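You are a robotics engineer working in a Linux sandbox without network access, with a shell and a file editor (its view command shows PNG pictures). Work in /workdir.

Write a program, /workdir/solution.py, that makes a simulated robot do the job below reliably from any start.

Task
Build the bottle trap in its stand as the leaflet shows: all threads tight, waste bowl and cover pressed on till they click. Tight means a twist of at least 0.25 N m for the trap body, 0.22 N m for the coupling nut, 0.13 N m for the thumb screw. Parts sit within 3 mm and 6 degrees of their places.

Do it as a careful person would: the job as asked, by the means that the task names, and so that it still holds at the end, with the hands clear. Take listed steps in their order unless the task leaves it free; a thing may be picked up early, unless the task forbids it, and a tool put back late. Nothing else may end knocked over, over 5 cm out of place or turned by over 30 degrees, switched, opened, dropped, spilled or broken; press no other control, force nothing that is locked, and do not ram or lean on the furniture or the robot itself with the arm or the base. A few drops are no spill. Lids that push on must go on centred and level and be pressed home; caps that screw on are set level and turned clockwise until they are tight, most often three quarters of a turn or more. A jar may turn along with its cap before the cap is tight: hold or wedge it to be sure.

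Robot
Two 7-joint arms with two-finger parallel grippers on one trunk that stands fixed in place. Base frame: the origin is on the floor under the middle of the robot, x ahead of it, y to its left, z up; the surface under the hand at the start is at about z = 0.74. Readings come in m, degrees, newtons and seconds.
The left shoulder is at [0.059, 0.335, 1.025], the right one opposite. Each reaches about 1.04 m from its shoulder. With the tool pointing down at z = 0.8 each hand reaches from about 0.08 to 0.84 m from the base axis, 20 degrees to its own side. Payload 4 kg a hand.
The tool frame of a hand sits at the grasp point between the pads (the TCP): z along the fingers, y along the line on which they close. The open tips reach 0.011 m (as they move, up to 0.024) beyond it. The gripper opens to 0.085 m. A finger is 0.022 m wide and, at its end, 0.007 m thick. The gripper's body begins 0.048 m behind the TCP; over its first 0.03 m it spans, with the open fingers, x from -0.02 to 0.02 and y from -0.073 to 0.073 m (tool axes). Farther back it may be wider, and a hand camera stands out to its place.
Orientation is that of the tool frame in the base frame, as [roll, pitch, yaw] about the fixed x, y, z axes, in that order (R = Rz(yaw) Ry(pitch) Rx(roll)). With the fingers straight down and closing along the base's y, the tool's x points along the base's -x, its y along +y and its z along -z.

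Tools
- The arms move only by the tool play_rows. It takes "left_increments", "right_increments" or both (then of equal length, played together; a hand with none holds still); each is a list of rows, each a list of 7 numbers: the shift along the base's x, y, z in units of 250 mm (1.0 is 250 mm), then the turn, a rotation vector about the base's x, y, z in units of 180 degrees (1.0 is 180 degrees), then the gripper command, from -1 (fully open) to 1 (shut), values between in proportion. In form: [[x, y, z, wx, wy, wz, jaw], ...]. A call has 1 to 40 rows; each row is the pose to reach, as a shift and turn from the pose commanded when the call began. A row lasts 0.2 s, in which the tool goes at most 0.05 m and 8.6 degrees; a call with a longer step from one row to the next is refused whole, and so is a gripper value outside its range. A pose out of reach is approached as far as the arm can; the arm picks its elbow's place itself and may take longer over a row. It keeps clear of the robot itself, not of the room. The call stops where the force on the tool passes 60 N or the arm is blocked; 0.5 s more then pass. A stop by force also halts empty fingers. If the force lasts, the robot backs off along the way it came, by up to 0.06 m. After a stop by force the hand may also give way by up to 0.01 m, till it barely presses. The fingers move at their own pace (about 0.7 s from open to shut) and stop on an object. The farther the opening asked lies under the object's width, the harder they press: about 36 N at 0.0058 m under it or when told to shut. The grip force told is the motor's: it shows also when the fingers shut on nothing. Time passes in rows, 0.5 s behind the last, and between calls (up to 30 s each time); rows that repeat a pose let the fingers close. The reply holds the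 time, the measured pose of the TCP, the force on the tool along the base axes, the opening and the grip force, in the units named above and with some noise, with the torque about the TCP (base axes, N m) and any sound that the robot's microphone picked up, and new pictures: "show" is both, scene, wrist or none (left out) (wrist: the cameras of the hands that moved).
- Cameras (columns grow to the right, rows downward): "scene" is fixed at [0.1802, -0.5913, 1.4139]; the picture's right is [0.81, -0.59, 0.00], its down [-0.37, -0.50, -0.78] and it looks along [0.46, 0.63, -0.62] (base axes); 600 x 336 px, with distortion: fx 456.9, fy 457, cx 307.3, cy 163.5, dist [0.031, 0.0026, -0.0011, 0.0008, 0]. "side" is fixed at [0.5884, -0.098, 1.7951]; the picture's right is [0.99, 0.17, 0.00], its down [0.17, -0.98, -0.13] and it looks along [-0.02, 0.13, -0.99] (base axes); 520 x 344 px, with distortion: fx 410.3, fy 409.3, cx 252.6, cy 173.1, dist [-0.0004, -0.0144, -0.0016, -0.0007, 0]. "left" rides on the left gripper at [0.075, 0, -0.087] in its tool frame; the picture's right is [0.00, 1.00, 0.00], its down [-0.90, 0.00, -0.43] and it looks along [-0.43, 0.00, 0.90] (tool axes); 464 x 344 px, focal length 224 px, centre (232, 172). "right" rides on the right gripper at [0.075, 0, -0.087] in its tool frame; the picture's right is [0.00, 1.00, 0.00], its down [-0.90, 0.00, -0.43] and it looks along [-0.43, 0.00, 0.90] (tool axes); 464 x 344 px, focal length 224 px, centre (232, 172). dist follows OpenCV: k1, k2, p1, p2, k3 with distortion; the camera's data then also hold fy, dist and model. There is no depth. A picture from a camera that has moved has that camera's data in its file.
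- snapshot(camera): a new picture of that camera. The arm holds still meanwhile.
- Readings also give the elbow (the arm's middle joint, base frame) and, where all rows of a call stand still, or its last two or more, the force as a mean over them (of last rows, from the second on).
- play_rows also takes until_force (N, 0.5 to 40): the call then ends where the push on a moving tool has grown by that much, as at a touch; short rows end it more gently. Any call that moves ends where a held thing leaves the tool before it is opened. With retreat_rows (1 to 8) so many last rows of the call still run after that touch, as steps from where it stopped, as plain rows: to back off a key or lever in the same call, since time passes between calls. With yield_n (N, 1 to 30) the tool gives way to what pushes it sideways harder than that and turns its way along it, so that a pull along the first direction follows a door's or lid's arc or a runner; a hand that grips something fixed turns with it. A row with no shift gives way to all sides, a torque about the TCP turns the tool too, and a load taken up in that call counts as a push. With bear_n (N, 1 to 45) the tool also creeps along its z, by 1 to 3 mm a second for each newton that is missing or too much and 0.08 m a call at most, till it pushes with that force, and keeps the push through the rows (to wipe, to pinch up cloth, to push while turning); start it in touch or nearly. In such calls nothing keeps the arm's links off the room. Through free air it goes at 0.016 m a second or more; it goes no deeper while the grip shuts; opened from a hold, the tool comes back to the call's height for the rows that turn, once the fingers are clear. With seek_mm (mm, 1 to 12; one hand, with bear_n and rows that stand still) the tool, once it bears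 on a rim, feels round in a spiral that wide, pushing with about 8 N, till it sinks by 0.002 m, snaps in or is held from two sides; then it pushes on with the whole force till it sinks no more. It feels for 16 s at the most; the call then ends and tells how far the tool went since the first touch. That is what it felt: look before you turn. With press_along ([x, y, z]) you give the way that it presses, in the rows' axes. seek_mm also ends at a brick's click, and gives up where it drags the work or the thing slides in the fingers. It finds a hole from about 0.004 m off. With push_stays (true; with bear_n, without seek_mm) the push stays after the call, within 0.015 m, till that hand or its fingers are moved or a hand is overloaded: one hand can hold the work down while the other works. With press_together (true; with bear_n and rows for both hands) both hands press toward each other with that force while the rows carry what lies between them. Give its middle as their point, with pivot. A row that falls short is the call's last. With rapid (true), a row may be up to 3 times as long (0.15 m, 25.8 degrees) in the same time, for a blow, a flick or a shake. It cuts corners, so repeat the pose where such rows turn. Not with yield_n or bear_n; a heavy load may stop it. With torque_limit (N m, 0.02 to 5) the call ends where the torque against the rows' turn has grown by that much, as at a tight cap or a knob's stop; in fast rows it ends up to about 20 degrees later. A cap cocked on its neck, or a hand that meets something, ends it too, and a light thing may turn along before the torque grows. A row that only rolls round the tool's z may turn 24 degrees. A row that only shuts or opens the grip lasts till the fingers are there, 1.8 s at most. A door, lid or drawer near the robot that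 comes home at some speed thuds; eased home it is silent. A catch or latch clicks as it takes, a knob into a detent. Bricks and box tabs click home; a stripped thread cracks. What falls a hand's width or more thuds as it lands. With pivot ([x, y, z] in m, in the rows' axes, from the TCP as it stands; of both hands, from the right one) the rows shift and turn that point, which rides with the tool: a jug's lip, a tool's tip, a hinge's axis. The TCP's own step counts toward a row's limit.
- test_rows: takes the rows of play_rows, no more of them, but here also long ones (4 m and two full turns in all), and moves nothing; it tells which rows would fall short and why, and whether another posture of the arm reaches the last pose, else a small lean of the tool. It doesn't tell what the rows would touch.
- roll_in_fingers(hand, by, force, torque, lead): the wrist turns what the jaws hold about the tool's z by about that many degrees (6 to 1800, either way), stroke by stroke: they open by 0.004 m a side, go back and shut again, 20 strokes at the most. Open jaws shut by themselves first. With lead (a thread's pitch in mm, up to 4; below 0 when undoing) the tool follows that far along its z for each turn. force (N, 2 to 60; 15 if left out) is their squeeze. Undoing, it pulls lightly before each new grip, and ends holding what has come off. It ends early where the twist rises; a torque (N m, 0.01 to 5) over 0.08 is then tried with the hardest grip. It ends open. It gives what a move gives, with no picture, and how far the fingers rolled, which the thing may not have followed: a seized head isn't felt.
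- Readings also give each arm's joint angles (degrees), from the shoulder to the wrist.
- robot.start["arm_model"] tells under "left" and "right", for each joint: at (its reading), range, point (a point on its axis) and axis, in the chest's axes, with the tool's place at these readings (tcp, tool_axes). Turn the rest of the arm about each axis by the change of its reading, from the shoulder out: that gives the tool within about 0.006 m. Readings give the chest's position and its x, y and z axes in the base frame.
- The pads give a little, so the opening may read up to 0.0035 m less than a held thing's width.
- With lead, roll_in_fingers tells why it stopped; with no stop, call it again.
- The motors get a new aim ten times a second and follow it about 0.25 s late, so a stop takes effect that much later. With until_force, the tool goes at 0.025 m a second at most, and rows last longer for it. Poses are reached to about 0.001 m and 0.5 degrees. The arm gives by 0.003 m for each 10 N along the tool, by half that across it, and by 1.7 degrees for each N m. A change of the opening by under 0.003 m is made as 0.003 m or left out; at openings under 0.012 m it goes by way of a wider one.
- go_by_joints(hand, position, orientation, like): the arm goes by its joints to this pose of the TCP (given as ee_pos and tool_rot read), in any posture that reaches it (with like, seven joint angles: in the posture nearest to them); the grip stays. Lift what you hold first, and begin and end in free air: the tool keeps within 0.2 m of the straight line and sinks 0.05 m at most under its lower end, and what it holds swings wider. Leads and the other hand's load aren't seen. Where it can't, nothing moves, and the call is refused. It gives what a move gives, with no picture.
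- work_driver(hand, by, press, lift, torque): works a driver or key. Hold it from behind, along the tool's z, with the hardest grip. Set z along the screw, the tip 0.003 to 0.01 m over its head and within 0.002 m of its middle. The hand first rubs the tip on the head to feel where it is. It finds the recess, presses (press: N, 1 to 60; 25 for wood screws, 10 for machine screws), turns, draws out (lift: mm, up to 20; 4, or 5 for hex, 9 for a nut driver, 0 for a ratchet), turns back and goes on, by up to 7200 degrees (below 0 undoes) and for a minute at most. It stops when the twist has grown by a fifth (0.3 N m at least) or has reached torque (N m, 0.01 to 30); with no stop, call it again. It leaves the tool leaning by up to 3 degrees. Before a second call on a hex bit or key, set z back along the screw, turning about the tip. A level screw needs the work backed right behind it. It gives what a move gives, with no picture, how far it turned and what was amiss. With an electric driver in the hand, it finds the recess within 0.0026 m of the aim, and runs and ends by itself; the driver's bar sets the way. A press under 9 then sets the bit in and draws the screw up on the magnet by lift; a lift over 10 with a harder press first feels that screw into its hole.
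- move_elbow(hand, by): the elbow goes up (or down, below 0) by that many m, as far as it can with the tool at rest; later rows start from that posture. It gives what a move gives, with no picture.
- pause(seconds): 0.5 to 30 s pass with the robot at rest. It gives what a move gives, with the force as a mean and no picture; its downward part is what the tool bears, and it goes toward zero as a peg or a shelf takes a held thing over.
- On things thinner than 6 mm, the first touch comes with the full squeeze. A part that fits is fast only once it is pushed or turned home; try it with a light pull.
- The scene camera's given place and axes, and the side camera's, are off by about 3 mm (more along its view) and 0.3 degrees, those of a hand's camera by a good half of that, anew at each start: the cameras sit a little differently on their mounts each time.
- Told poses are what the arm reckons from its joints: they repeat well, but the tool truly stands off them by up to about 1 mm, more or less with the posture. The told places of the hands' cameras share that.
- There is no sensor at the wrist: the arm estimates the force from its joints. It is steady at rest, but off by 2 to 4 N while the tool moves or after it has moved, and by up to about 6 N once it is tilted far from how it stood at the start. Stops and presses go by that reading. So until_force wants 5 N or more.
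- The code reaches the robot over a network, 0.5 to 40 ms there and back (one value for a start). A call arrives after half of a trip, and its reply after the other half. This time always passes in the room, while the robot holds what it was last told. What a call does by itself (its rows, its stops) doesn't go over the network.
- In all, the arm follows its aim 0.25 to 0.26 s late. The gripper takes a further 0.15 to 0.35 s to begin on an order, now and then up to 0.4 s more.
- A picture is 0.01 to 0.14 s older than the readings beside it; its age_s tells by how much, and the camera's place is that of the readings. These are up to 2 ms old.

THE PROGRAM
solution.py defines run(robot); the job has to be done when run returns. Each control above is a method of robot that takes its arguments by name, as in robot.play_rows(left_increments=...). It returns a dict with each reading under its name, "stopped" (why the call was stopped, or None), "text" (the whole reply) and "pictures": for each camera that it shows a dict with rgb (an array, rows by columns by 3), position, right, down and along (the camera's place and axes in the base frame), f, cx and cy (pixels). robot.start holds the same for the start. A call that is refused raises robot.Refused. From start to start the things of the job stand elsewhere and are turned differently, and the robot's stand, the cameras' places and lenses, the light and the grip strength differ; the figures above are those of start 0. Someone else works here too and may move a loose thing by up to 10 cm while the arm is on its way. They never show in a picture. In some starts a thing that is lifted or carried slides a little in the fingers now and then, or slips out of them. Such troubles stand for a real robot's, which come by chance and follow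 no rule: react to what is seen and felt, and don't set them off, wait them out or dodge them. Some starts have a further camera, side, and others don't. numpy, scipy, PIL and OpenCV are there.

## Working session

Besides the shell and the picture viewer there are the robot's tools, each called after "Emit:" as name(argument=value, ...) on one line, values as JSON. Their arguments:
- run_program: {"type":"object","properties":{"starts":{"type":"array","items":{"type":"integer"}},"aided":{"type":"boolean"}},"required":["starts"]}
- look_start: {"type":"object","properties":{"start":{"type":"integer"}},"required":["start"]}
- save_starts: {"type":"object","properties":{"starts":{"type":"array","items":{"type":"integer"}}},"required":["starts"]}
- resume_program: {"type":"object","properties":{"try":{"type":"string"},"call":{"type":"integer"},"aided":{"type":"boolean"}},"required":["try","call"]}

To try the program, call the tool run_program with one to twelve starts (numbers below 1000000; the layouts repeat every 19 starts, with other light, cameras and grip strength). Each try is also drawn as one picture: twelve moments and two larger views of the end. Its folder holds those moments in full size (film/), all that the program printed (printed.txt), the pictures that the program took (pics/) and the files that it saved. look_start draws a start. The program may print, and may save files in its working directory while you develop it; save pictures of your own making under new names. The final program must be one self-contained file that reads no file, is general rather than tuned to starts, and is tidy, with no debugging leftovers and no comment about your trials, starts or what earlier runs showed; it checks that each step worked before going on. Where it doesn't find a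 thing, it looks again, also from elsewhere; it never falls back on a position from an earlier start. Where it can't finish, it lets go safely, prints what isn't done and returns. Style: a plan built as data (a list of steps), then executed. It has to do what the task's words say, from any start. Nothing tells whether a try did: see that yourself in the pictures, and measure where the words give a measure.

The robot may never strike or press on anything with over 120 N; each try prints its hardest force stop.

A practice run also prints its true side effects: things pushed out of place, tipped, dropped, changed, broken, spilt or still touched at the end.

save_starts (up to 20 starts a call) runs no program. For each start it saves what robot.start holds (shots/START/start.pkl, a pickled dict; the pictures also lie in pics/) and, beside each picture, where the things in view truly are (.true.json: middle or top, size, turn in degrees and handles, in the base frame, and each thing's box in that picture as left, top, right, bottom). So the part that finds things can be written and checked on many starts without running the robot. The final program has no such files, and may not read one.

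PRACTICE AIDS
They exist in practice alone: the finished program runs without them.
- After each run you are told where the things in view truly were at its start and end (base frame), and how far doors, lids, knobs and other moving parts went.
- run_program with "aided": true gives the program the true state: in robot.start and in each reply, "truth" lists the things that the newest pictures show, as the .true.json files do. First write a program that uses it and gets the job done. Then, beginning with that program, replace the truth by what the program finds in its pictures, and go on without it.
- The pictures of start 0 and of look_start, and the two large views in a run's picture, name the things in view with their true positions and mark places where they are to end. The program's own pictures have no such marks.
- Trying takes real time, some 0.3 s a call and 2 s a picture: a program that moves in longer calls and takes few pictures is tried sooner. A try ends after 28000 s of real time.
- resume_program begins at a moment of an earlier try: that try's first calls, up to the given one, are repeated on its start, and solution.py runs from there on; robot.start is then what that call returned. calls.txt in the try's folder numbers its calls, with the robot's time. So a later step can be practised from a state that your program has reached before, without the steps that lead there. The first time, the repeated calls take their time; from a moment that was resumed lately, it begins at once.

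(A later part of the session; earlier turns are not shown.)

View /workdir/runs/073_start163/film.png

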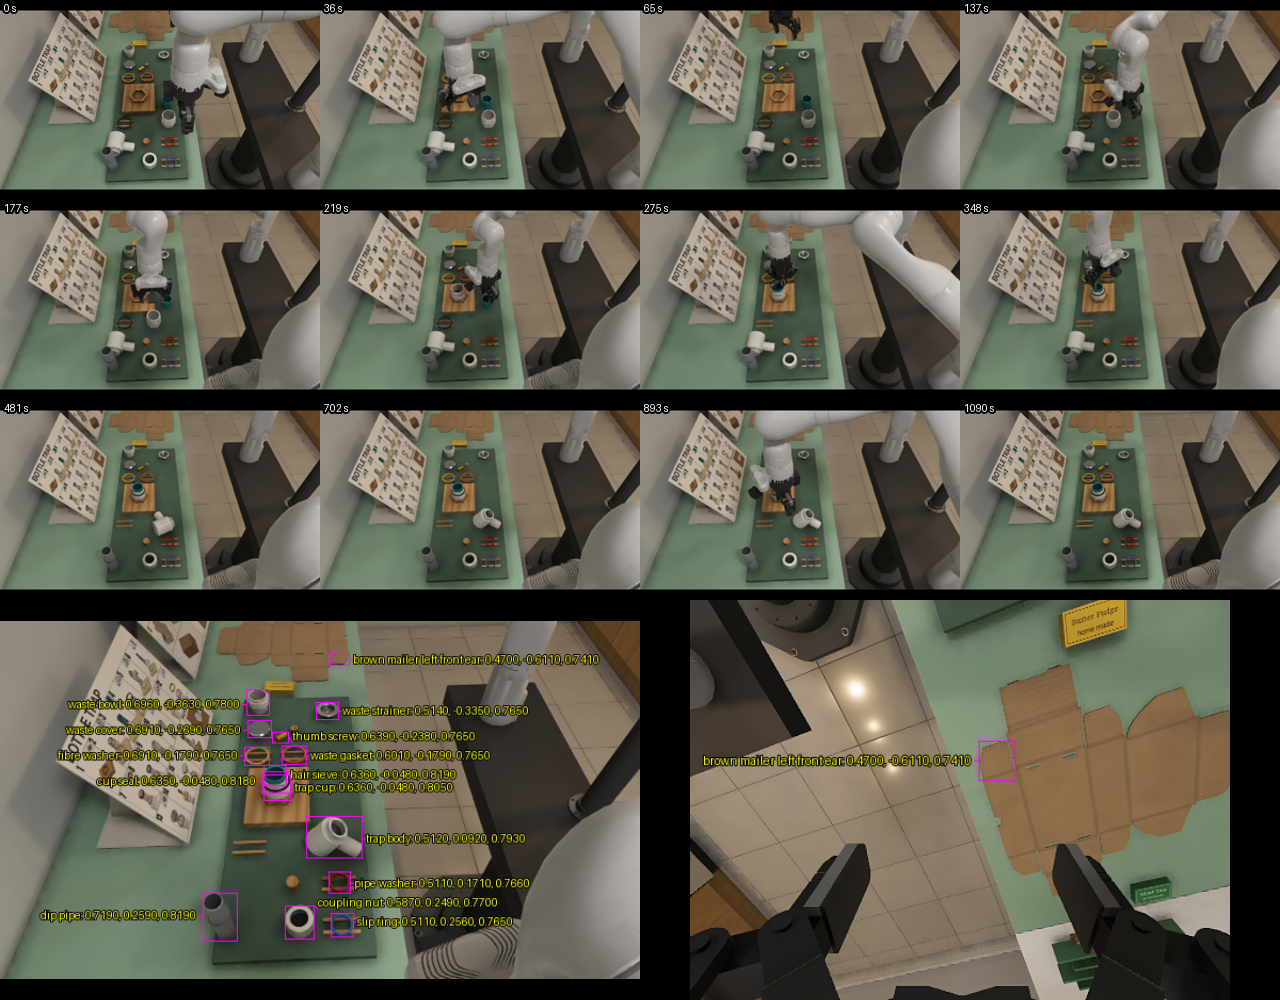

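```bash
cd /workdir; cat src/b_parts.py src/d_vision.py
```

```text
# ---------------------------------------------------------------- the kit (lengths in mm)

def tube(inner, outer, height, foot=0.0):
    return [(inner, foot), (outer, foot), (outer, foot + height), (inner, foot + height)]


def turned(*outline):
    return Shape(Solid(outline))


def rails(x, y):
    return [Box((x - 34, y + side * 12 - 3.3, 0), (x + 34, y + side * 12 + 3.3, 7)) for side in (-1, 1)]


@dataclass(frozen=True, eq=False)
class Item:
    """A piece of the kit. Its frame has the origin under its foot and z along its axis."""

    name: str
    colour: str
    shape: Shape
    width: float = 0.0       # across the place where it is gripped
    grip: float = 0.0        # of the finger tips above its foot
    foot_grip: float = 0.0   # the same, when it stands on its head and is taken by its foot
    seat: float = 0.0        # of its foot above the board, once it is home
    proud: float = 0.0       # how far above the seat it rests before it is screwed or pressed home
    period: float = 0.0      # degrees after which it looks the same again; 0 if it is round
    soft: bool = False       # a rubber ring, which is fitted by its wall

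    @property
    def height(self):
        return self.shape.cloud[:, 2].max()

    @property
    def is_ring(self):
        return bool(self.height < 10 * MM)

    def span(self, height, reach):
        """Its greatest width within some reach of a height, in mm."""
        points = self.shape.solids[0].surface(2 * MM)
        return round(2 * np.hypot(*points[np.abs(points[:, 2] - height) <= reach, :2].T).max(initial=0) / MM, 1)

    @cached_property
    def rests(self):
        """The ways it can lie on a level surface: upright, on a side, upside down; a ring also on its rails."""
        if self.is_ring:
            return [shift(z=RAIL_HEIGHT), np.eye(4)]
        side = self.shape.settled(EY)
        sides = [side] if abs(side[2, 2]) < 0.99 else []
        if self.period == 360:
            sides += [side @ frame(turn(EZ, -roll)) for roll in (102, 204)]
        return [np.eye(4), *sides, self.shape.settled(EZ)]


TABLE_HEIGHT, BOARD_THICKNESS, RAIL_HEIGHT = 0.74, 16 * MM, 7 * MM
BOARD_HALF_SIZE = np.array([145, 360]) * MM
SCREW_PEG = shift(5 * MM, -220 * MM)
FIXTURES = Shape(*rails(95, 130), *rails(-85, 220), *rails(-85, 305), *rails(5, -130), *rails(95, -130),
                 Solid(tube(0, 12, 22), pose=shift(5 * MM, 220 * MM)), Solid(tube(3.4, 9, 15), pose=SCREW_PEG))
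BOARD = Item("parts board", "board", Shape(Box((-145, -360, -16), (145, 360, 0)), *FIXTURES.solids), period=360)
STAND = Item("stand", "wood", Shape(Box((-70, -80, 0), (70, 80, 20)),
                                    Solid(tube(25.8, 36, 14, 20), 6, frame(turn(EZ, 90)))), period=180)

CUP = Item("trap cup", "white", Shape(
    Solid([(0, 15.4), (29.6, 15.4), (29.6, 40.6), (26.1, 40.6), (26.1, 58), (23.3, 58), (23.3, 19), (0, 19)]),
    Solid(tube(0, 25.2, 15.4), 6, frame(turn(EZ, 90)))), width=52, grip=44, foot_grip=28, seat=20, period=60)
SIEVE = Item("hair sieve", "teal", turned((0, 0), (22.5, 0), (22.5, 49), (19.4, 49), (19.4, 2), (0, 2)),
             width=44.8, grip=40.5, foot_grip=15, seat=39)
SEAL = Item("cup seal", "black", Shape(Hoop(26.6, 30, 5)), grip=1.5, seat=60.4, soft=True)
BODY = Item("trap body", "white", Shape(
    Solid([(27, 0), (29.7, 0), (29.7, 62.5), (27.4, 64.5), (20.9, 64.5), (20.9, 76), (16.6, 76), (16.6, 60), (27, 60)]),
    Solid(tube(13, 16, 42.5, 27), pose=frame(turn(EY, 90), (0, 0, 43 * MM)))),
    width=42, grip=66, foot_grip=20, seat=65, proud=6, period=360)
PIPE = Item("dip pipe", "grey", turned((13.3, 0), (15.8, 0), (15.8, 71.6), (19.3, 71.6), (19.3, 74.6), (15.8, 74.6),
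                                       (15.8, 127), (13.3, 127)), width=32, grip=98, foot_grip=25, seat=69.4)
WASHER = Item("pipe washer", "red", Shape(Hoop(16.5, 20.5, 7)), grip=2.7, seat=144, soft=True)
SLIP_RING = Item("slip ring", "blue", Shape(Hoop(16.6, 20.5, 5)), width=40.8, grip=0.5, seat=151)
NUT = Item("coupling nut", "white", turned((22.2, 0), (25.3, 0), (25.3, 29), (17.2, 29), (17.2, 26.2), (22.2, 26.2)),
           width=50.8, grip=13, foot_grip=15, seat=131, proud=6)
BOWL = Item("waste bowl", "white", turned(
    (16.3, 0), (20, 0), (20, 19.2), (25.7, 19.2), (25.7, 36.7), (29.9, 36.7), (29.9, 40.5), (24.2, 40.5), (24.2, 48),
    (22.1, 48), (22.1, 22), (6.5, 22), (6.5, 29.5), (3.3, 29.5), (3.3, 18), (16.3, 18)),
    width=48.4, grip=41.5, foot_grip=15, seat=178, proud=1.2)
GASKET = Item("waste gasket", "orange", Shape(Hoop(24.9, 30, 5)), grip=1.7, seat=218.4, soft=True)
FIBRE_WASHER = Item("fibre washer", "yellow", Shape(Hoop(24.7, 30, 4)), width=59.6, grip=0.5, seat=223.2)
STRAINER = Item("waste strainer", "steel", turned(
    (3.7, 0), (21.3, 0), (21.3, 16.1), (29.7, 16.1), (29.7, 18.5), (19.1, 18.5), (19.1, 2.2), (3.7, 2.2)),
    width=59.2, grip=12, foot_grip=11, seat=211.2)
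SCREW = Item("thumb screw", "brass", turned((0, 0), (2.7, 0), (2.7, 13.2), (8.8, 13.2), (8.8, 43), (0, 43)),
             width=17.6, grip=30, foot_grip=22, seat=202, proud=6)
COVER = Item("waste cover", "steel", turned(
    (9.3, 0), (13.8, 0), (13.8, 11.2), (29, 11.2), (29, 15.7), (25.9, 18.8), (0, 18.8), (0, 11.2), (9.3, 11.2)),
    width=57.6, grip=9, foot_grip=9, seat=233.6, proud=1.6)
PARTS = (CUP, SIEVE, SEAL, BODY, PIPE, WASHER, SLIP_RING, NUT, BOWL, GASKET, FIBRE_WASHER, STRAINER, SCREW, COVER)
# ---------------------------------------------------------------- pictures

BOARD_RGB = np.array([72.0, 88.0, 76.0])
# log(red/green), log(blue/green), their spread, and the range of log brightness, with the board at BOARD_RGB
COLOURS = {"board": (-0.18, -0.13, 0.07, 3.3, 4.62), "table": (-0.20, -0.17, 0.07, 4.8, 5.5),
           "wood": (0.30, -0.38, 0.12, 3.6, 5.4), "white": (0.04, 0.01, 0.08, 4.3, 5.9),
           "grey": (0.02, 0.04, 0.08, 3.4, 5.1), "steel": (0.03, 0.03, 0.08, 3.6, 5.9),
           "black": (0.0, -0.06, 0.16, 2.0, 3.95), "teal": (-0.80, 0.0, 0.30, 2.6, 5.0),
           "blue": (-0.24, 0.39, 0.20, 3.6, 5.4), "red": (0.85, -0.12, 0.25, 3.2, 5.2),
           "orange": (0.61, -0.65, 0.20, 3.4, 5.2), "yellow": (0.17, -0.80, 0.21, 3.6, 5.4),
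           "brass": (0.27, -0.93, 0.26, 3.0, 5.4)}
KINDRED = ({"white", "grey", "steel", "black"}, {"yellow", "brass"})
DIRECTIONS = 8


def kin_of(colour):
    """The colours that a picture does not tell from this one."""
    return next((group for group in KINDRED if colour in group), {colour})


class View:
    """A hand camera's picture with the camera's pose; the hand in it is masked out."""

    def __init__(self, picture, tool, opening, mount, tint=None):
        axes = Rotation.from_matrix(np.transpose([picture[key] for key in ("right", "down", "along")])).as_matrix()
        self.told, self.tool, self.opening = frame(axes, picture["position"]), tool, opening
        self.focal, self.centre = picture["f"], np.array([picture["cx"], picture["cy"]]) - 0.5
        self.raw = cv2.GaussianBlur(np.asarray(picture["rgb"], np.float32), (0, 0), 0.6)
        self.size = np.array(self.raw.shape[1::-1])
        self.set_mount(mount)
        self.tint = self.board_colour() if tint is None else tint
        self.image, self.shares = np.float32(self.raw * BOARD_RGB / self.tint), {}

    def set_mount(self, mount):
        self.camera = self.told @ mount
        self.eye = self.camera[:3, 3]
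        hand = np.zeros(self.raw.shape[:2], np.uint8)
        for box in hand_boxes(self.opening)[:15]:
            corners = self.project(apply(self.tool, list(itertools.product(*zip(box.low, box.high)))))
            cv2.fillConvexPoly(hand, cv2.convexHull(np.round(corners).astype(np.int32)), 1)
        self.free = cv2.dilate(hand, np.ones((5, 5), np.uint8)) == 0
        self.free[:3], self.free[-3:], self.free[:, :3], self.free[:, -3:] = False, False, False, False

    def move(self, offset):
        """Corrects where the hand stood when the picture was taken."""
        self.told, self.tool, self.camera = (shift(*offset) @ pose for pose in (self.told, self.tool, self.camera))
        self.eye = self.camera[:3, 3]

    def board_colour(self):
        """The darker green in the picture."""
        red, green, blue = np.moveaxis(self.raw, -1, 0)
        greenish = self.free & (green > 1.04 * red) & (green > 1.06 * blue) & (green > 30)
        pixels = self.raw[greenish] if greenish.any() else BOARD_RGB[None]
        return np.median(pixels[pixels[:, 1] <= np.median(pixels[:, 1])], 0)

    def project(self, points):
        local = (points - self.eye) @ self.camera[:3, :3]
        return local[..., :2] / np.maximum(local[..., 2:], 0.005) * self.focal + self.centre

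    def pixels(self, uv):
        cols, rows = np.moveaxis(np.clip(uv + 0.5, 0, self.size - 1).astype(int), -1, 0)
        return rows, cols

    def sees(self, points):
        return self.free[self.pixels(self.project(points))]

    def share(self, colour):
        """For each pixel, how surely it has this colour rather than an unrelated one."""
        if colour not in self.shares:
            red, green, blue = cv2.split(np.log(self.image + 8))
            level, likeness = (red + green + blue) / 3, {}
            for name, (warm, cool, spread, darkest, brightest) in COLOURS.items():
                if name == colour or name not in kin_of(colour):
                    misfit = (((red - green - warm) ** 2 + (blue - green - cool) ** 2) / spread ** 2
                              + (level - np.clip(level, darkest, brightest)) ** 2 / 0.12 ** 2)
                    likeness[name] = 1 / (1 + misfit / 2) ** 2
            self.shares[colour] = (likeness[colour] / (np.max(list(likeness.values()), 0) + 0.01)) ** 2
        return self.shares[colour]

    @cached_property
    def edge_maps(self):
        """For each direction across an edge, how clear an edge there is at each pixel."""
        smooth = np.log(cv2.GaussianBlur(self.image, (0, 0), 0.5) + 25)
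        across, down = (cv2.Sobel(smooth, -1, dx, 1 - dx) / 8 for dx in (1, 0))
        total = np.linalg.norm(np.hypot(across, down), axis=2) + 1e-6
        maps = []
        for angle in np.arange(DIRECTIONS) * np.pi / DIRECTIONS:
            slope = np.linalg.norm(across * np.cos(angle) + down * np.sin(angle), axis=2)
            maps.append(slope ** 2 / (slope ** 2 + 0.055 ** 2) * (slope / total) ** 4)
        return np.array(maps, np.float32)

    def hidden(self, points, others):
        hidden = np.zeros(len(points), bool)
        for shape, pose in others:
            back = inverse(pose)
            hidden |= shape.hides(apply(back, points), apply(back, self.eye))
        return hidden

    def shown(self, item, pose, others=()):
        """The share of the item that is in the picture and not hidden."""
        points = apply(pose, item.shape.samples[::2])
        return np.mean(self.sees(points) & ~self.hidden(points, others))

    def outline(self, shape, pose, others=(), pixels=2.5):
        """The shape's edge points and tangents (in its frame) that the camera can see."""
        eye = apply(inverse(pose), self.eye)
        spacing = pixels * np.linalg.norm(eye - shape.middle) / self.focal
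        points, tangents = shape.visible_edges(eye, spacing)
        seen = ~self.hidden(apply(pose, points), others)
        return points[seen], tangents[seen]

    def across(self, points, tangents):
        """Pixels of edge points and the unit normals of the edges in the picture."""
        uv = self.project(points)
        along = unit(self.project(points + 1e-4 * tangents) - uv)
        return uv, along[:, ::-1] * [-1, 1]

    def measure(self, pose, outline, radius):
        """Finds the picture's edges near an outline: world points, pixel gradients, offsets and weights."""
        points = apply(pose, outline[0])
        uv, normal = self.across(points, outline[1] @ pose[:3, :3].T)
        steps = np.arange(-radius - 1, radius + 1.01, 0.25)
        profile, along = 0, normal[:, ::-1] * [1, -1]
        for side in (-1, 0, 1):
            at = np.float32(uv[:, None] + steps[:, None] * normal[:, None] + side * along[:, None])
            profile = profile + cv2.remap(self.image, at[..., 0], at[..., 1], cv2.INTER_CUBIC) / 3
        slope, steps = np.linalg.norm(profile[:, 4:] - profile[:, :-4], axis=2), steps[3:-3]
        before, here, after = slope[:, :-2], slope[:, 1:-1], slope[:, 2:]
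        merit = (here >= after) * (here > before) * np.minimum(here, 30) * np.exp(-(steps / radius) ** 2)
        best = np.arange(len(uv)), merit.argmax(1)
        offset = steps[best[1]] + 0.125 * (before - after)[best] / np.minimum((before - 2 * here + after)[best], -1e-6)
        weight = np.clip((here[best] - 4) / 15, 0, 1) * (merit[best] > 0) / (1 + (offset / (0.4 * radius)) ** 2) ** 2
        gradient = np.stack([np.sum((self.project(points + 1e-5 * axis) - uv) * normal, 1) / 1e-5
                             for axis in np.eye(3)], 1)
        return points, gradient, np.where(weight > 0, offset, 0), weight * self.free[self.pixels(uv)]

    def edge_layers(self, normal):
        return np.round(np.arctan2(normal[:, 1], normal[:, 0]) * DIRECTIONS / np.pi).astype(int) % DIRECTIONS

    def clarity(self, shape, pose, others=(), moves=np.zeros((1, 3)), toll=0.0):
        """How many clear edges of the picture lie on the shape's, after each move, less a toll for each expected."""
        points, tangents = self.outline(shape, pose, others)
        points = apply(pose, points)
        layers = self.edge_layers(self.across(points, tangents @ pose[:3, :3].T)[1])
        at = self.pixels(self.project(points + moves[:, None]))
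        return np.sum((self.edge_maps[(layers, *at)] - toll) * self.free[at], 1)

    def agreement(self, item, pose, others=(), moves=np.zeros((1, 3))):
        """How well edges and colours bear out the item at the pose, after each move, and how much of it shows."""
        points, tangents = self.outline(item.shape, pose, pixels=4)
        points, body = apply(pose, points), apply(pose, item.shape.samples)
        normal = self.across(points, tangents @ pose[:3, :3].T)[1]
        facing = self.edge_layers(normal)
        distance = np.linalg.norm(apply(pose, item.shape.middle) - self.eye)
        sideways = np.c_[normal, 0 * facing] @ self.camera[:3, :3].T * 3.5 * distance / self.focal
        beside = np.concatenate([points + sideways, points - sideways])
        behind = beside + unit(beside - self.eye) * 2 * item.shape.reach
        beside = beside[~self.hidden(behind, [(item.shape, pose)])]
        means, shown = [], 1.0
        for samples, layer in ((points, None), (body, self.share(item.colour)), (beside, self.share(item.colour))):
            rows, cols = self.pixels(self.project(samples + moves[:, None]))
            seen = self.free[rows, cols] & ~self.hidden(samples, others)
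            values = self.edge_maps[facing, rows, cols] if layer is None else layer[rows, cols]
            means.append(np.sum(values * seen, 1) / (seen.sum(1) + 1))
            shown = np.minimum(shown, seen.sum(1) / (len(samples) + 1))
        return np.sqrt(np.maximum(means[0] * (means[1] - means[2]), 0)), shown


# ---------------------------------------------------------------- fitting shapes to pictures

def twist_rows(points, gradient, centre, axes):
    """How a shift and a turn about the centre, in these axes, move edge points across their edges."""
    return np.hstack([gradient @ axes, np.cross(points - centre, gradient) @ axes])


def twisted(pose, twist, centre, axes=np.eye(3)):
    rot = Rotation.from_rotvec(axes @ twist[3:]).as_matrix()
    return shift(*(axes @ twist[:3])) @ turned_about(pose, centre, rot)


def variances(slack):
    """Variances from a slack: three shifts in mm and three turns in degrees."""
    return (np.array(slack) * np.repeat([MM, np.pi / 180], 3)) ** 2


def fit(shape, pose, views, slack, others=(), radius=4.0, axes=np.eye(3), centre=None):
    """Moves a shape, within its slack, until its edges lie on those in the pictures."""
    centre = apply(pose, shape.middle) if centre is None else centre
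    prior, twist, found = 1 / variances(slack), np.zeros(6), pose
    for step in range(9):
        if step in (0, 4):
            outlines = [view.outline(shape, found, others) for view in views]
        matrix, vector = np.diag(prior), -prior * twist
        for view, outline in zip(views, outlines):
            if len(outline[0]):
                points, gradient, offset, weight = view.measure(found, outline, max(1.5, radius * 0.72 ** step))
                rows = twist_rows(points, gradient, centre + axes @ twist[:3], axes)
                depth = np.r_[0.008 * (centre - view.eye) @ axes, 0, 0, 0]
                doubt = np.diag(variances((0.2, 0.2, 0.2, 0.4, 0.4, 0.1))) + np.outer(depth, depth)
                weighted = np.linalg.solve(np.eye(6) + (rows.T * weight) @ rows @ doubt, rows.T * weight)
                matrix, vector = matrix + weighted @ rows, vector + weighted @ offset
        twist = twist + np.linalg.solve(matrix, vector)
        found = twisted(pose, twist, centre, axes)
    return found


def level_moves(reach, step):
    steps = np.arange(-reach, reach + step / 2, step)
    return np.array([(x, y, 0) for x in steps for y in steps])


def clearest(things, views, reach, others=()):
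    """The level shift, within the reach, that puts the edges of these shapes and poses on the clearest ones seen."""
    moves = level_moves(reach, reach / 10)
    scores = sum(view.clarity(*thing, [*others, *(rest for rest in things if rest is not thing)], moves)
                 for thing in things for view in views)
    return shift(*moves[scores.argmax()])


def rough_mount(views, landmarks):
    """The shift of a camera across its tool with which views at several headings agree best on the landmarks."""
    moves, side = level_moves(16 * MM, MM), 33
    maps = np.reshape([[view.clarity(*landmark, moves=moves) for view in views] for landmark in landmarks],
                      (len(landmarks), len(views), side, side))

    def clarity(offset):
        cells = [(view.tool[:2, :3] @ offset) / MM for view in views]
        return sum(sum(ndimage.shift(seen, by, order=1) for seen, by in zip(row, cells)).max() for row in maps)

    to_camera = views[0].told[:3, :3].T @ views[0].tool[:3, :3]
    return shift(*to_camera @ max(level_moves(9 * MM, MM), key=clarity))


def calibrate(views, landmarks, mount):
    """Finds how a camera sits on its mount, and where the landmarks are, from views at several headings."""
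    for view in views:
        view.set_mount(mount)
    poses = [clearest([landmark], views, 10 * MM) @ landmark[1] for landmark in landmarks]
    slacks = [(2, 2, 2, 0.2, 0.2, 0.2)] + [(20, 20, 0.2, 0.03, 0.03, 3)] * len(poses)
    prior, steadiness = 1 / variances(slacks).ravel(), np.diag(1 / variances((0.3, 0.3, 0.3, 0.04, 0.04, 0.04)))
    state = np.r_[mount[:3, 3], np.radians(rotation_vector(mount[:3, :3])), np.zeros(6 * len(poses))]
    for step in range(10):
        if step in (0, 5):
            outlines = [[view.outline(shape, pose, pixels=4) for (shape, _), pose in zip(landmarks, poses)]
                        for view in views]
        matrix, vector = np.diag(prior), -prior * state
        for view, sights in zip(views, outlines):
            square, column = np.zeros_like(matrix), np.zeros_like(vector)
            for i, (pose, outline) in enumerate(zip(poses, sights)):
                points, gradient, offset, weight = view.measure(pose, outline, max(1.5, 4 * 0.8 ** step))
                rows = np.zeros((len(points), len(prior)))
                rows[:, :6] = -twist_rows(points, gradient, view.eye, view.camera[:3, :3])
                rows[:, 6 * i + 6:6 * i + 12] = twist_rows(points, gradient, pose[:3, 3], np.eye(3))
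                square, column = square + (rows.T * weight) @ rows, column + rows.T @ (weight * offset)
            own = square[:, :6] @ np.linalg.inv(square[:6, :6] + steadiness)
            matrix, vector = matrix + square - own @ square[:6], vector + column - own @ column[:6]
        change = np.linalg.solve(matrix, vector)
        state += change
        mount = mount @ twisted(np.eye(4), change[:6], np.zeros(3))
        poses = [twisted(pose, change[6 * i + 6:6 * i + 12], pose[:3, 3]) for i, pose in enumerate(poses)]
        for view in views:
            view.set_mount(mount)
    return mount, [(shape, pose) for (shape, _), pose in zip(landmarks, poses)]
```

```bash
cd /workdir; cat src/e_scene.py src/i_plan.py
```

```text
# ---------------------------------------------------------------- finding things

CELL = 2 * MM
TABLE_FRONT = 0.06       # the table ends within this much of the board's front
CONVINCING, UPSIDE_DOWN_DOUBT, OFF_BOARD_DOUBT, LEANING_DOUBT = 0.36, 0.13, 0.05, 0.03
LEVEL, ASKEW = (6, 6, 0.5, 0.3, 0.3, 12), (6, 6, 5, 10, 10, 12)


def evidence(views, colour, points):
    """From -0.5 to 0.5, how well the views agree that there is something of this colour at each point."""
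    total, count = 0.0, 0.5
    for view in views:
        at = view.pixels(view.project(points))
        total, count = total + (view.share(colour)[at] - 0.5) * view.free[at], count + view.free[at]
    return np.float32(total / count)


def footprint(points, cell):
    """A filter that answers to the ground covered by the points, with other colours round it."""
    half = int(np.linalg.norm(points[:, :2], axis=1).max() / cell) + 7
    covered = np.zeros((2 * half + 1,) * 2, np.uint8)
    covered[tuple(np.round(points[:, :2] / cell).astype(int).T + half)] = 1
    covered = cv2.morphologyEx(covered, cv2.MORPH_CLOSE, np.ones((3, 3), np.uint8))
    distance = ndimage.distance_transform_edt(~ndimage.binary_fill_holes(covered))
    border = (distance > 2) & (distance < 7)
    return np.float32(covered / covered.sum() - 0.6 * border / border.sum())


def likely_poses(item, rest, views, ground, count, where=True, step=12, apart=0.03):
    """The poses on the ground, a grid of points, at which the item's colour fills its footprint best."""
    rest = shift(*-apply(rest, item.shape.middle)[:2]) @ rest
    cloud = apply(rest, item.shape.cloud)
    heights = [np.median(cloud[:, 2])]
    if item.is_ring:
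        heights = np.arange(cloud[:, 2].min() + item.height / 2, cloud[:, 2].max(), 4 * MM)
    found = np.max([evidence(views, item.colour, ground + EZ * height) for height in heights], 0)
    yaws = np.arange(0, (item.period if abs(rest[2, 2]) > 0.99 else 360) or 1, step)
    cell = ground[1, 0, 0] - ground[0, 0, 0]
    answers = np.array([cv2.filter2D(found, -1, footprint(cloud @ turn(EZ, yaw).T, cell)) for yaw in yaws])
    answers = np.where(where, answers, -1)
    best, poses = answers.max(0), []
    for _ in range(count):
        at = np.unravel_index(best.argmax(), best.shape)
        if best[at] < 0.4 * answers.max():
            break
        poses.append(frame(turn(EZ, yaws[answers[:, at[0], at[1]].argmax()]), ground[at]) @ rest)
        best[np.linalg.norm(ground - ground[at], axis=2) < apart] = -1
    return poses


def best_views(views, item, pose, others=(), count=4):
    """The views that show most of the item, and largest."""
    shown = [view.shown(item, pose, others) for view in views]
    worth = [share ** 2 / np.linalg.norm(view.eye - pose[:3, 3]) for view, share in zip(views, shown)]
    return [views[i] for i in np.argsort(worth)[::-1][:count] if shown[i] > 0.2]


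def agreement(item, pose, views, others=(), moves=np.zeros((1, 3))):
    """From 0 to 1, how well the views bear out the item at the pose, after each of the moves."""
    total, weight = np.zeros(len(moves)), 0.05
    for view in views:
        score, shown = view.agreement(item, pose, others, moves)
        total, weight = total + score * shown, weight + shown
    return total / weight


def track(item, pose, views, others=(), reach=8 * MM, slack=LEVEL):
    """Looks for the item on the level near a pose; returns how convincing the find is, and its pose."""
    views = best_views(views, item, pose, others)
    moves = level_moves(reach, CELL)
    pose = shift(*moves[agreement(item, pose, views, others, moves).argmax()]) @ pose
    pose = fit(item.shape, pose, views, slack, others)
    return agreement(item, pose, views, others)[0], pose


def ground_grid(centre, half_size, cell=CELL):
    x, y = (np.arange(middle - half, middle + half, cell) for middle, half in zip(centre[:2], half_size))
    return np.stack(np.broadcast_arrays(x[:, None], y, centre[2]), -1)


def find_slab(item, views, ground, load=()):
    """Finds the board or the stand, with its load, whichever way round it lies; returns the score and the pose."""
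    poses = [frame(turn(EZ, wrap(heading(pose[:3, 0]), 180) + extra), pose[:3, 3])
             for pose in likely_poses(item, np.eye(4), views, ground, 4 if load else 1, step=3, apart=0.1)
             for extra in range(0, int(item.period), 180)]
    slack = (8, 8, 1, 0.1, 0.1, 3)
    return max((track(item, pose, views, [(shape, pose @ place) for shape, place in load], 24 * MM, slack)
                for pose in poses), key=lambda find: find[0])


def is_upright(pose):
    return bool(pose[2, 2] > 0.75)


def keyed(pose, views, others=()):
    """The cup's pose, turned about its axis to where the views show the edges of its hexagon foot."""
    barrel, foot = (Shape(solid) for solid in CUP.shape.solids)
    turns, scores = [frame(turn(EZ, spin)) for spin in np.arange(CUP.period) - CUP.period / 2], 0
    for view in views:
        centred = fit(barrel, pose, [view], (2, 2, 0.3, 0.3, 0.3, 0.3), others)
        scores += np.array([view.clarity(foot, centred @ spin, [(barrel, centred), *others])[0] for spin in turns])
    return pose @ turns[ndimage.gaussian_filter1d(scores, 2, mode="wrap").argmax()]


def mouthed(pose, views, others):
    """The sieve's pose, or the same end for end, whichever has its mouth where the views show one."""
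    shape, flips = SIEVE.shape, (np.eye(4), frame(turn(EX, 180), EZ * SIEVE.height))
    options = [fit(shape, pose @ flip, views, LEVEL, others) for flip in flips]
    return max(options, key=lambda option: sum(view.clarity(shape, option, others, toll=0.3)[0] for view in views))


def shared_out(items, finds):
    """The finds, best first, led by those that give each item a spot of its own with the best scores in all."""
    finds, spots, best = sorted(finds, key=lambda find: -find[0]), [], {}
    for find in finds:
        _, pose, item, _ = find
        middle = apply(pose, item.shape.middle)[:2]
        spot = next((i for i, other in enumerate(spots) if np.linalg.norm(other - middle) < 20 * MM), len(spots))
        spots += [middle] * (spot == len(spots))
        best.setdefault((items.index(item), spot), find)
    table = np.zeros((len(items), len(spots)))
    for at, find in best.items():
        table[at] = max(find[0] - CONVINCING, 0)
    chosen = [best[at] for at in zip(*optimize.linear_sum_assignment(-table)) if table[at]]
    return sorted(chosen, key=lambda find: -find[0]) + finds


class Scene:
    """Where the board, the stand and the parts are, and which parts are built in."""

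    def __init__(self, board, stand):
        self.board, self.stand = board, stand
        self.poses, self.scores, self.built, self.fallen, self.reliefs = {}, {}, [], set(), {}
        self.grid = ground_grid(board[:3, 3], (0.45, 0.6))
        self.backdrop = np.zeros(self.grid.shape[:2])

    def floor(self, points):
        """The height of the table, the board or the stand's plate under each point."""
        height = np.full(np.shape(points)[:-1], self.board[2, 3] - BOARD_THICKNESS)
        for item, pose in ((BOARD, self.board), (STAND, self.stand)):
            slab = item.shape.solids[0]
            over = np.all(np.abs(apply(inverse(pose), points)[..., :2]) < slab.high[:2], -1)
            height = np.where(over, pose[2, 3] + slab.high[2], height)
        return height

    def clearance(self, item, pose):
        """How far the item at this pose is above the floor, or a ring above the rails; below 0 if it is sunk in."""
        points = apply(pose, item.shape.cloud)
        points[:, :2] -= 2.5 * MM * unit(points[:, :2] - points[:, :2].mean(0))
        on_rails = FIXTURES.contains(apply(inverse(self.board), points) * (1, 1, 0) + EZ * RAIL_HEIGHT / 2)
        return np.min(points[:, 2] - self.floor(points) - RAIL_HEIGHT * on_rails * item.is_ring)

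    def cells(self, points):
        index = np.round((points[..., :2] - self.grid[0, 0, :2]) / CELL).astype(int)
        return tuple(np.moveaxis(np.clip(index, 0, np.array(self.grid.shape[:2]) - 1), -1, 0))

    def others(self, *without):
        return [(item.shape, pose) for item, pose in self.poses.items() if item not in without]

    def move_tower(self, stand):
        """Moves the stand on the level, with all that is built in it."""
        stand = frame(turn(EZ, heading(stand[:3, 0])), (*stand[:2, 3], self.stand[2, 3]))
        for item in self.built:
            self.poses[item] = stand @ inverse(self.stand) @ self.poses[item]
        self.stand = stand

    def on_tower(self, pose):
        """Whether something at this pose is in the stand or over it."""
        offset = pose[:3, 3] - self.stand[:3, 3]
        return bool(np.linalg.norm(offset[:2]) < 25 * MM and offset[2] > 15 * MM)

    def relief(self, *without):
        key = [pose.tobytes() for pose in (self.stand, *(pose for _, pose in self.others(*without)))]
        if self.reliefs.get(without, [None])[0] != key:
            self.reliefs = {**dict(list(self.reliefs.items())[-1:]), without: (key, Relief(self, without))}
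        return self.reliefs[without][1]

    def top(self, *without):
        """The height of the highest part."""
        tops = [apply(pose, shape.cloud)[:, 2].max() for shape, pose in self.others(*without)]
        return max(tops + [self.board[2, 3] + 0.04])

    def clashes(self, item, pose):
        """Whether the item at this pose would share its room with another part or with the leaflet."""
        def share_inside(shape, pose, box, place):
            local = apply(inverse(place) @ pose, shape.samples)
            return np.all((local > box.cloud.min(0)) & (local < box.cloud.max(0)), 1).mean()

        return np.mean(self.backdrop[self.cells(apply(pose, item.shape.samples))] > 0) > 0.15 or any(
            share_inside(item.shape, pose, *other) > 0.3 or share_inside(*other, item.shape, pose) > 0.55
            for other in self.others(item))

    def tops_tower(self, item, pose, views):
        """Whether the edges in the views fit the tower better with the item at this pose than without it."""
        def clarity(things):
            return sum(view.clarity(*thing, [other for other in things if other is not thing], toll=0.3)[0]
                       for thing in things for view in views)

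        below = [(part.shape, self.poses[part]) for part in self.built[-4:]]
        return clarity([*below, (item.shape, pose)]) > clarity(below)

    def leaning(self, item, pose, views):
        """The best find near a pose for a part that has fallen and may lean on something, or lie on it."""
        views, others, options = best_views(views, item, pose), self.others(), []
        moves = np.array(list(itertools.product(range(-12, 13, 3), range(-12, 13, 3), (0, 4, 8)))) * MM
        for tilt, side in [(0, 0), *itertools.product((10, 22, 36, 52), range(0, 360, 40))]:
            tilted = turned_about(pose, apply(pose, item.shape.middle), turn(turn(EZ, side)[:, 0], tilt))
            points = apply(tilted, item.shape.cloud)
            tilted = shift(z=self.floor(points).min() - points[:, 2].min()) @ tilted
            tried = moves if tilt else np.concatenate([moves + EZ * height * MM for height in range(0, 60, 12)])
            scores = agreement(item, tilted, views, others, tried)
            options.append((scores.max(), shift(*tried[scores.argmax()]) @ tilted))
        best = sorted(options, key=lambda option: -option[0])[:3]
        return max((track(item, pose, views, others, 2 * MM, ASKEW) for _, pose in best), key=lambda find: find[0])

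    def spun(self, item, pose, views):
        """The pose, turned within the item's outline to where the views bear it out best."""
        others = self.others()
        views = best_views(views, item, pose, others, 6)
        if item is not BODY:
            return (keyed if item is CUP else mouthed)(pose, views, others)
        flips = [np.eye(4)] + [frame(turn(EX, 180), EZ * 63 * MM)] * bool(abs(pose[2, 2]) < 0.5)
        options = [pose @ flip @ frame(turn(EZ, spin)) for flip in flips for spin in range(0, 360, 10)]
        return max(options, key=lambda option: (agreement(item, option, views, others)[0]
                                                + 10 * min(self.clearance(item, option), 0)))

    def districts(self, margin, afar):
        """Where a part can be: grids of points, which of the points count, and the doubt on a find there."""
        corners = apply(self.board, [(x, y, 0) for x in (-1, 1) for y in (-1, 1)] * np.r_[BOARD_HALF_SIZE, 0])
        ground = ground_grid(self.board[:3, 3], np.ptp(corners, axis=0) / 2 + (0.2 if afar else margin))
        ground[..., 2] = self.floor(ground)
        near = np.all(np.abs(apply(inverse(self.board), ground)[..., :2]) < BOARD_HALF_SIZE + margin, -1)
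        free = (self.backdrop[self.cells(ground)] == 0) & (ground[..., 0] > corners[:, 0].min() - TABLE_FRONT)
        plate = ground_grid(self.stand[:3, 3] + EZ * STAND.shape.solids[0].high[2], (0.15, 0.15))
        on_plate = self.floor(plate) > plate[..., 2] - MM
        return [(ground, near & free, 0.0)] + [(plate, on_plate, 0.0), (ground, ~near & free, OFF_BOARD_DOUBT)] * afar

    def candidates(self, item, views, districts, mishap):
        """Where the views may show the item, each time with the score, the pose, the item and the slack for a fit."""
        rivals, free, covered = sum(other.colour in kin_of(item.colour) for other in PARTS), [], []
        on_edge = [frame(turn(EX, tilt), EZ * (item.shape.reach + up * MM))
                   for tilt, up in ((75, 0), (88, 12)) if mishap and item.is_ring]
        for rest, (ground, where, doubt) in itertools.product(item.rests + on_edge, districts):
            slack = ASKEW if item is BODY and abs(rest[2, 2]) < 0.99 else LEVEL
            for pose in likely_poses(item, rest, views, ground, 3 + rivals * (where is districts[0][1]), where):
                clashes = self.clashes(item, pose)
                if mishap or not clashes:
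                    score, pose = track(item, pose, views, self.others() * (not clashes), slack=slack)
                    afloat = abs(self.clearance(item, pose)) > 4 * MM
                    (covered if clashes else free).append((score - doubt - 2 * LEANING_DOUBT * afloat, pose, slack))
        free, covered = (sorted(finds, key=lambda find: -find[0]) for finds in (free, covered))
        if not free or free[0][0] < max(0.9 * self.scores.get(item, 0), CONVINCING):
            leaning = [self.leaning(item, pose, views) for _, pose, _ in free[:3] + covered[:3]]
            free += [(score - LEANING_DOUBT, pose, ASKEW) for score, pose in leaning]
        return [(score - UPSIDE_DOWN_DOUBT * (item not in self.fallen and pose[2, 2] < -0.9), pose, item, slack)
                for score, pose, slack in free]

    def search(self, items, views, margin=0.03, afar=True, bar=0.7):
        """Searches the board with a margin round it, and if asked the whole table; returns the items not found.

        The bar is how convincing a find has to be, as a share of the item's first one."""
        for item in items:
            self.poses.pop(item, None)
        districts = self.districts(margin, afar)
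        finds = [find for item in items for find in self.candidates(item, views, districts, afar)]
        for score, pose, item, slack in shared_out(items, finds):
            least = max(CONVINCING, bar * self.scores.get(item, 0))
            if score > least and item not in self.poses and not self.clashes(item, pose):
                if item in (CUP, SIEVE, BODY):
                    slack = slack[:5] + (0.3,) if item is CUP else slack
                    score, pose = track(item, self.spun(item, pose, views), views, self.others(), slack=slack)
                if item.is_ring and pose[2, 2] < 0:
                    pose = pose @ frame(turn(EX, 180), EZ * item.height)
                afloat = self.clearance(item, pose)
                self.poses[item] = shift(z=-afloat * (afloat < 2.5 * MM)) @ pose
                self.scores.setdefault(item, score)
        return [item for item in items if item not in self.poses]

    def map_backdrop(self, views):
        """Takes whatever else than a part hides the table behind the board for a slope like the propped leaflet's."""
        table = self.grid - EZ * BOARD_THICKNESS
        bare, parts = np.zeros(table.shape[:2], np.float32), np.zeros(table.shape[:2], bool)
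        for view in views:
            at = view.pixels(view.project(table))
            bare = np.maximum(bare, (view.share("table") + view.share("board"))[at] * view.free[at])
        for shape, pose in self.others():
            parts[self.cells(apply(pose, shape.cloud))] = True
        hidden = ndimage.binary_opening((bare < 0.5) & ~parts, np.ones((12, 12)))
        far_from_parts = ndimage.distance_transform_edt(~parts) * CELL > 0.06
        hidden = ndimage.binary_propagation(hidden & far_from_parts, mask=hidden)
        behind = apply(inverse(self.board), table)[..., 0] * np.sign(self.board[0, 0]) - BOARD_HALF_SIZE[0]
        self.backdrop = hidden * (behind > 0) * (table[..., 2] + np.minimum(0.01 + 1.6 * behind, 0.26))


class Relief:
    """The heights of all that stands on the table, widened by a few margins."""

    MARGINS = (12 * MM, 8 * MM, 4 * MM, 2 * MM)

    def __init__(self, scene, without=()):
        self.cells = scene.cells
        heights = np.float32(np.maximum(scene.floor(scene.grid), scene.backdrop))
        for shape, pose in [(FIXTURES, scene.board), (STAND.shape, scene.stand)] + scene.others(*without):
            points = apply(pose, shape.cloud)
            np.maximum.at(heights, self.cells(points), points[:, 2])
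        discs = [cv2.getStructuringElement(cv2.MORPH_ELLIPSE, (2 * round(m / CELL) + 1,) * 2) for m in self.MARGINS]
        self.heights = [cv2.dilate(heights, disc) for disc in discs]

    def room(self, points):
        """The widest margin with which the points can be lowered to where they are, or 0."""
        at, height = self.cells(points), points[:, 2]
        for margin, heights in zip(self.MARGINS, self.heights):
            if np.all(height - np.minimum(height - height.min(), margin) / 2 > heights[at] + 0.1 * MM):
                return margin
        return 0.0

    def lack(self, points):
        """How far the points have to rise to be well clear."""
        return np.max(self.heights[0][self.cells(points)] - points[:, 2]) + self.MARGINS[0]
# ---------------------------------------------------------------- the plan

@dataclass(frozen=True)
class Step:
    """One step of the leaflet (lengths in mm)."""

    skill: object
    part: Item
    guide: Item = None       # the piece on which the part is lined up
    rim: float = 0.0         # height above the board of what the part has to pass
    ledge: float = 0.0       # and of the ledge round its hole, where that lies deeper
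    early: float = 0.0       # how far above its seat the fingers let go of it
    lead: float = 0.0        # of the thread
    torque: float = 0.0      # N m from which the thread is tight
    push: float = 0.0        # N to bear down with


PLAN = [
    Step(Builder.place, CUP, guide=STAND, rim=34),
    Step(Builder.place, SIEVE, guide=CUP, rim=78),
    Step(Builder.place, SEAL, guide=CUP, rim=88),
    Step(Builder.place, BODY, guide=CUP, rim=88),
    Step(Builder.screw, BODY, lead=2, torque=0.25, push=24),
    Step(Builder.place, PIPE, guide=BODY, rim=141),
    Step(Builder.place, WASHER, guide=PIPE, rim=196),
    Step(Builder.place, SLIP_RING, guide=PIPE, rim=196),
    Step(Builder.place, NUT, guide=PIPE, rim=196),
    Step(Builder.screw, NUT, lead=2, torque=0.22, push=22),
    Step(Builder.place, BOWL, guide=PIPE, rim=196),
    Step(Builder.press, BOWL, push=35),
    Step(Builder.place, GASKET, guide=BOWL, rim=226),
    Step(Builder.place, FIBRE_WASHER, guide=BOWL, rim=226),
    Step(Builder.place, STRAINER, guide=BOWL, rim=227, early=4.5),
    Step(Builder.place, SCREW, guide=STRAINER, rim=230, ledge=213.4),
    Step(Builder.wring, SCREW, lead=1, torque=0.13),
    Step(Builder.place, COVER, guide=SCREW, rim=245),
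    Step(Builder.press, COVER, push=35),
]
ATTEMPTS = 14


def persist(robot, action, recover=lambda trouble: None):
    """Does something, recovering from troubles and trying again; returns the last trouble if it never works."""
    trouble, attempts = None, ATTEMPTS
    while attempts > 0:
        try:
            if trouble:
                recover(trouble)
            action()
            return None
        except (Trouble, robot.Refused, ValueError) as error:
            trouble = error.with_traceback(None)
            attempts -= ATTEMPTS / 2 if isinstance(error, Lost) else 1
    return trouble


def run(robot):
    builder, todo = Builder(robot), list(PLAN)
    trouble = persist(robot, builder.survey)
    while todo and not trouble:
        step = todo[0]
        trouble = persist(robot, partial(step.skill, builder, step), partial(builder.recover, step))
        todo = todo if trouble else todo[1:]
    if builder.scene:
        persist(robot, builder.clear_hands)
    if trouble:
        left = ", ".join(f"{step.skill.__name__} the {step.part.name}" for step in todo)
        print(f"Stopped: {trouble}. Not done: {left}")
    else:
        print("The bottle trap is built.")
```

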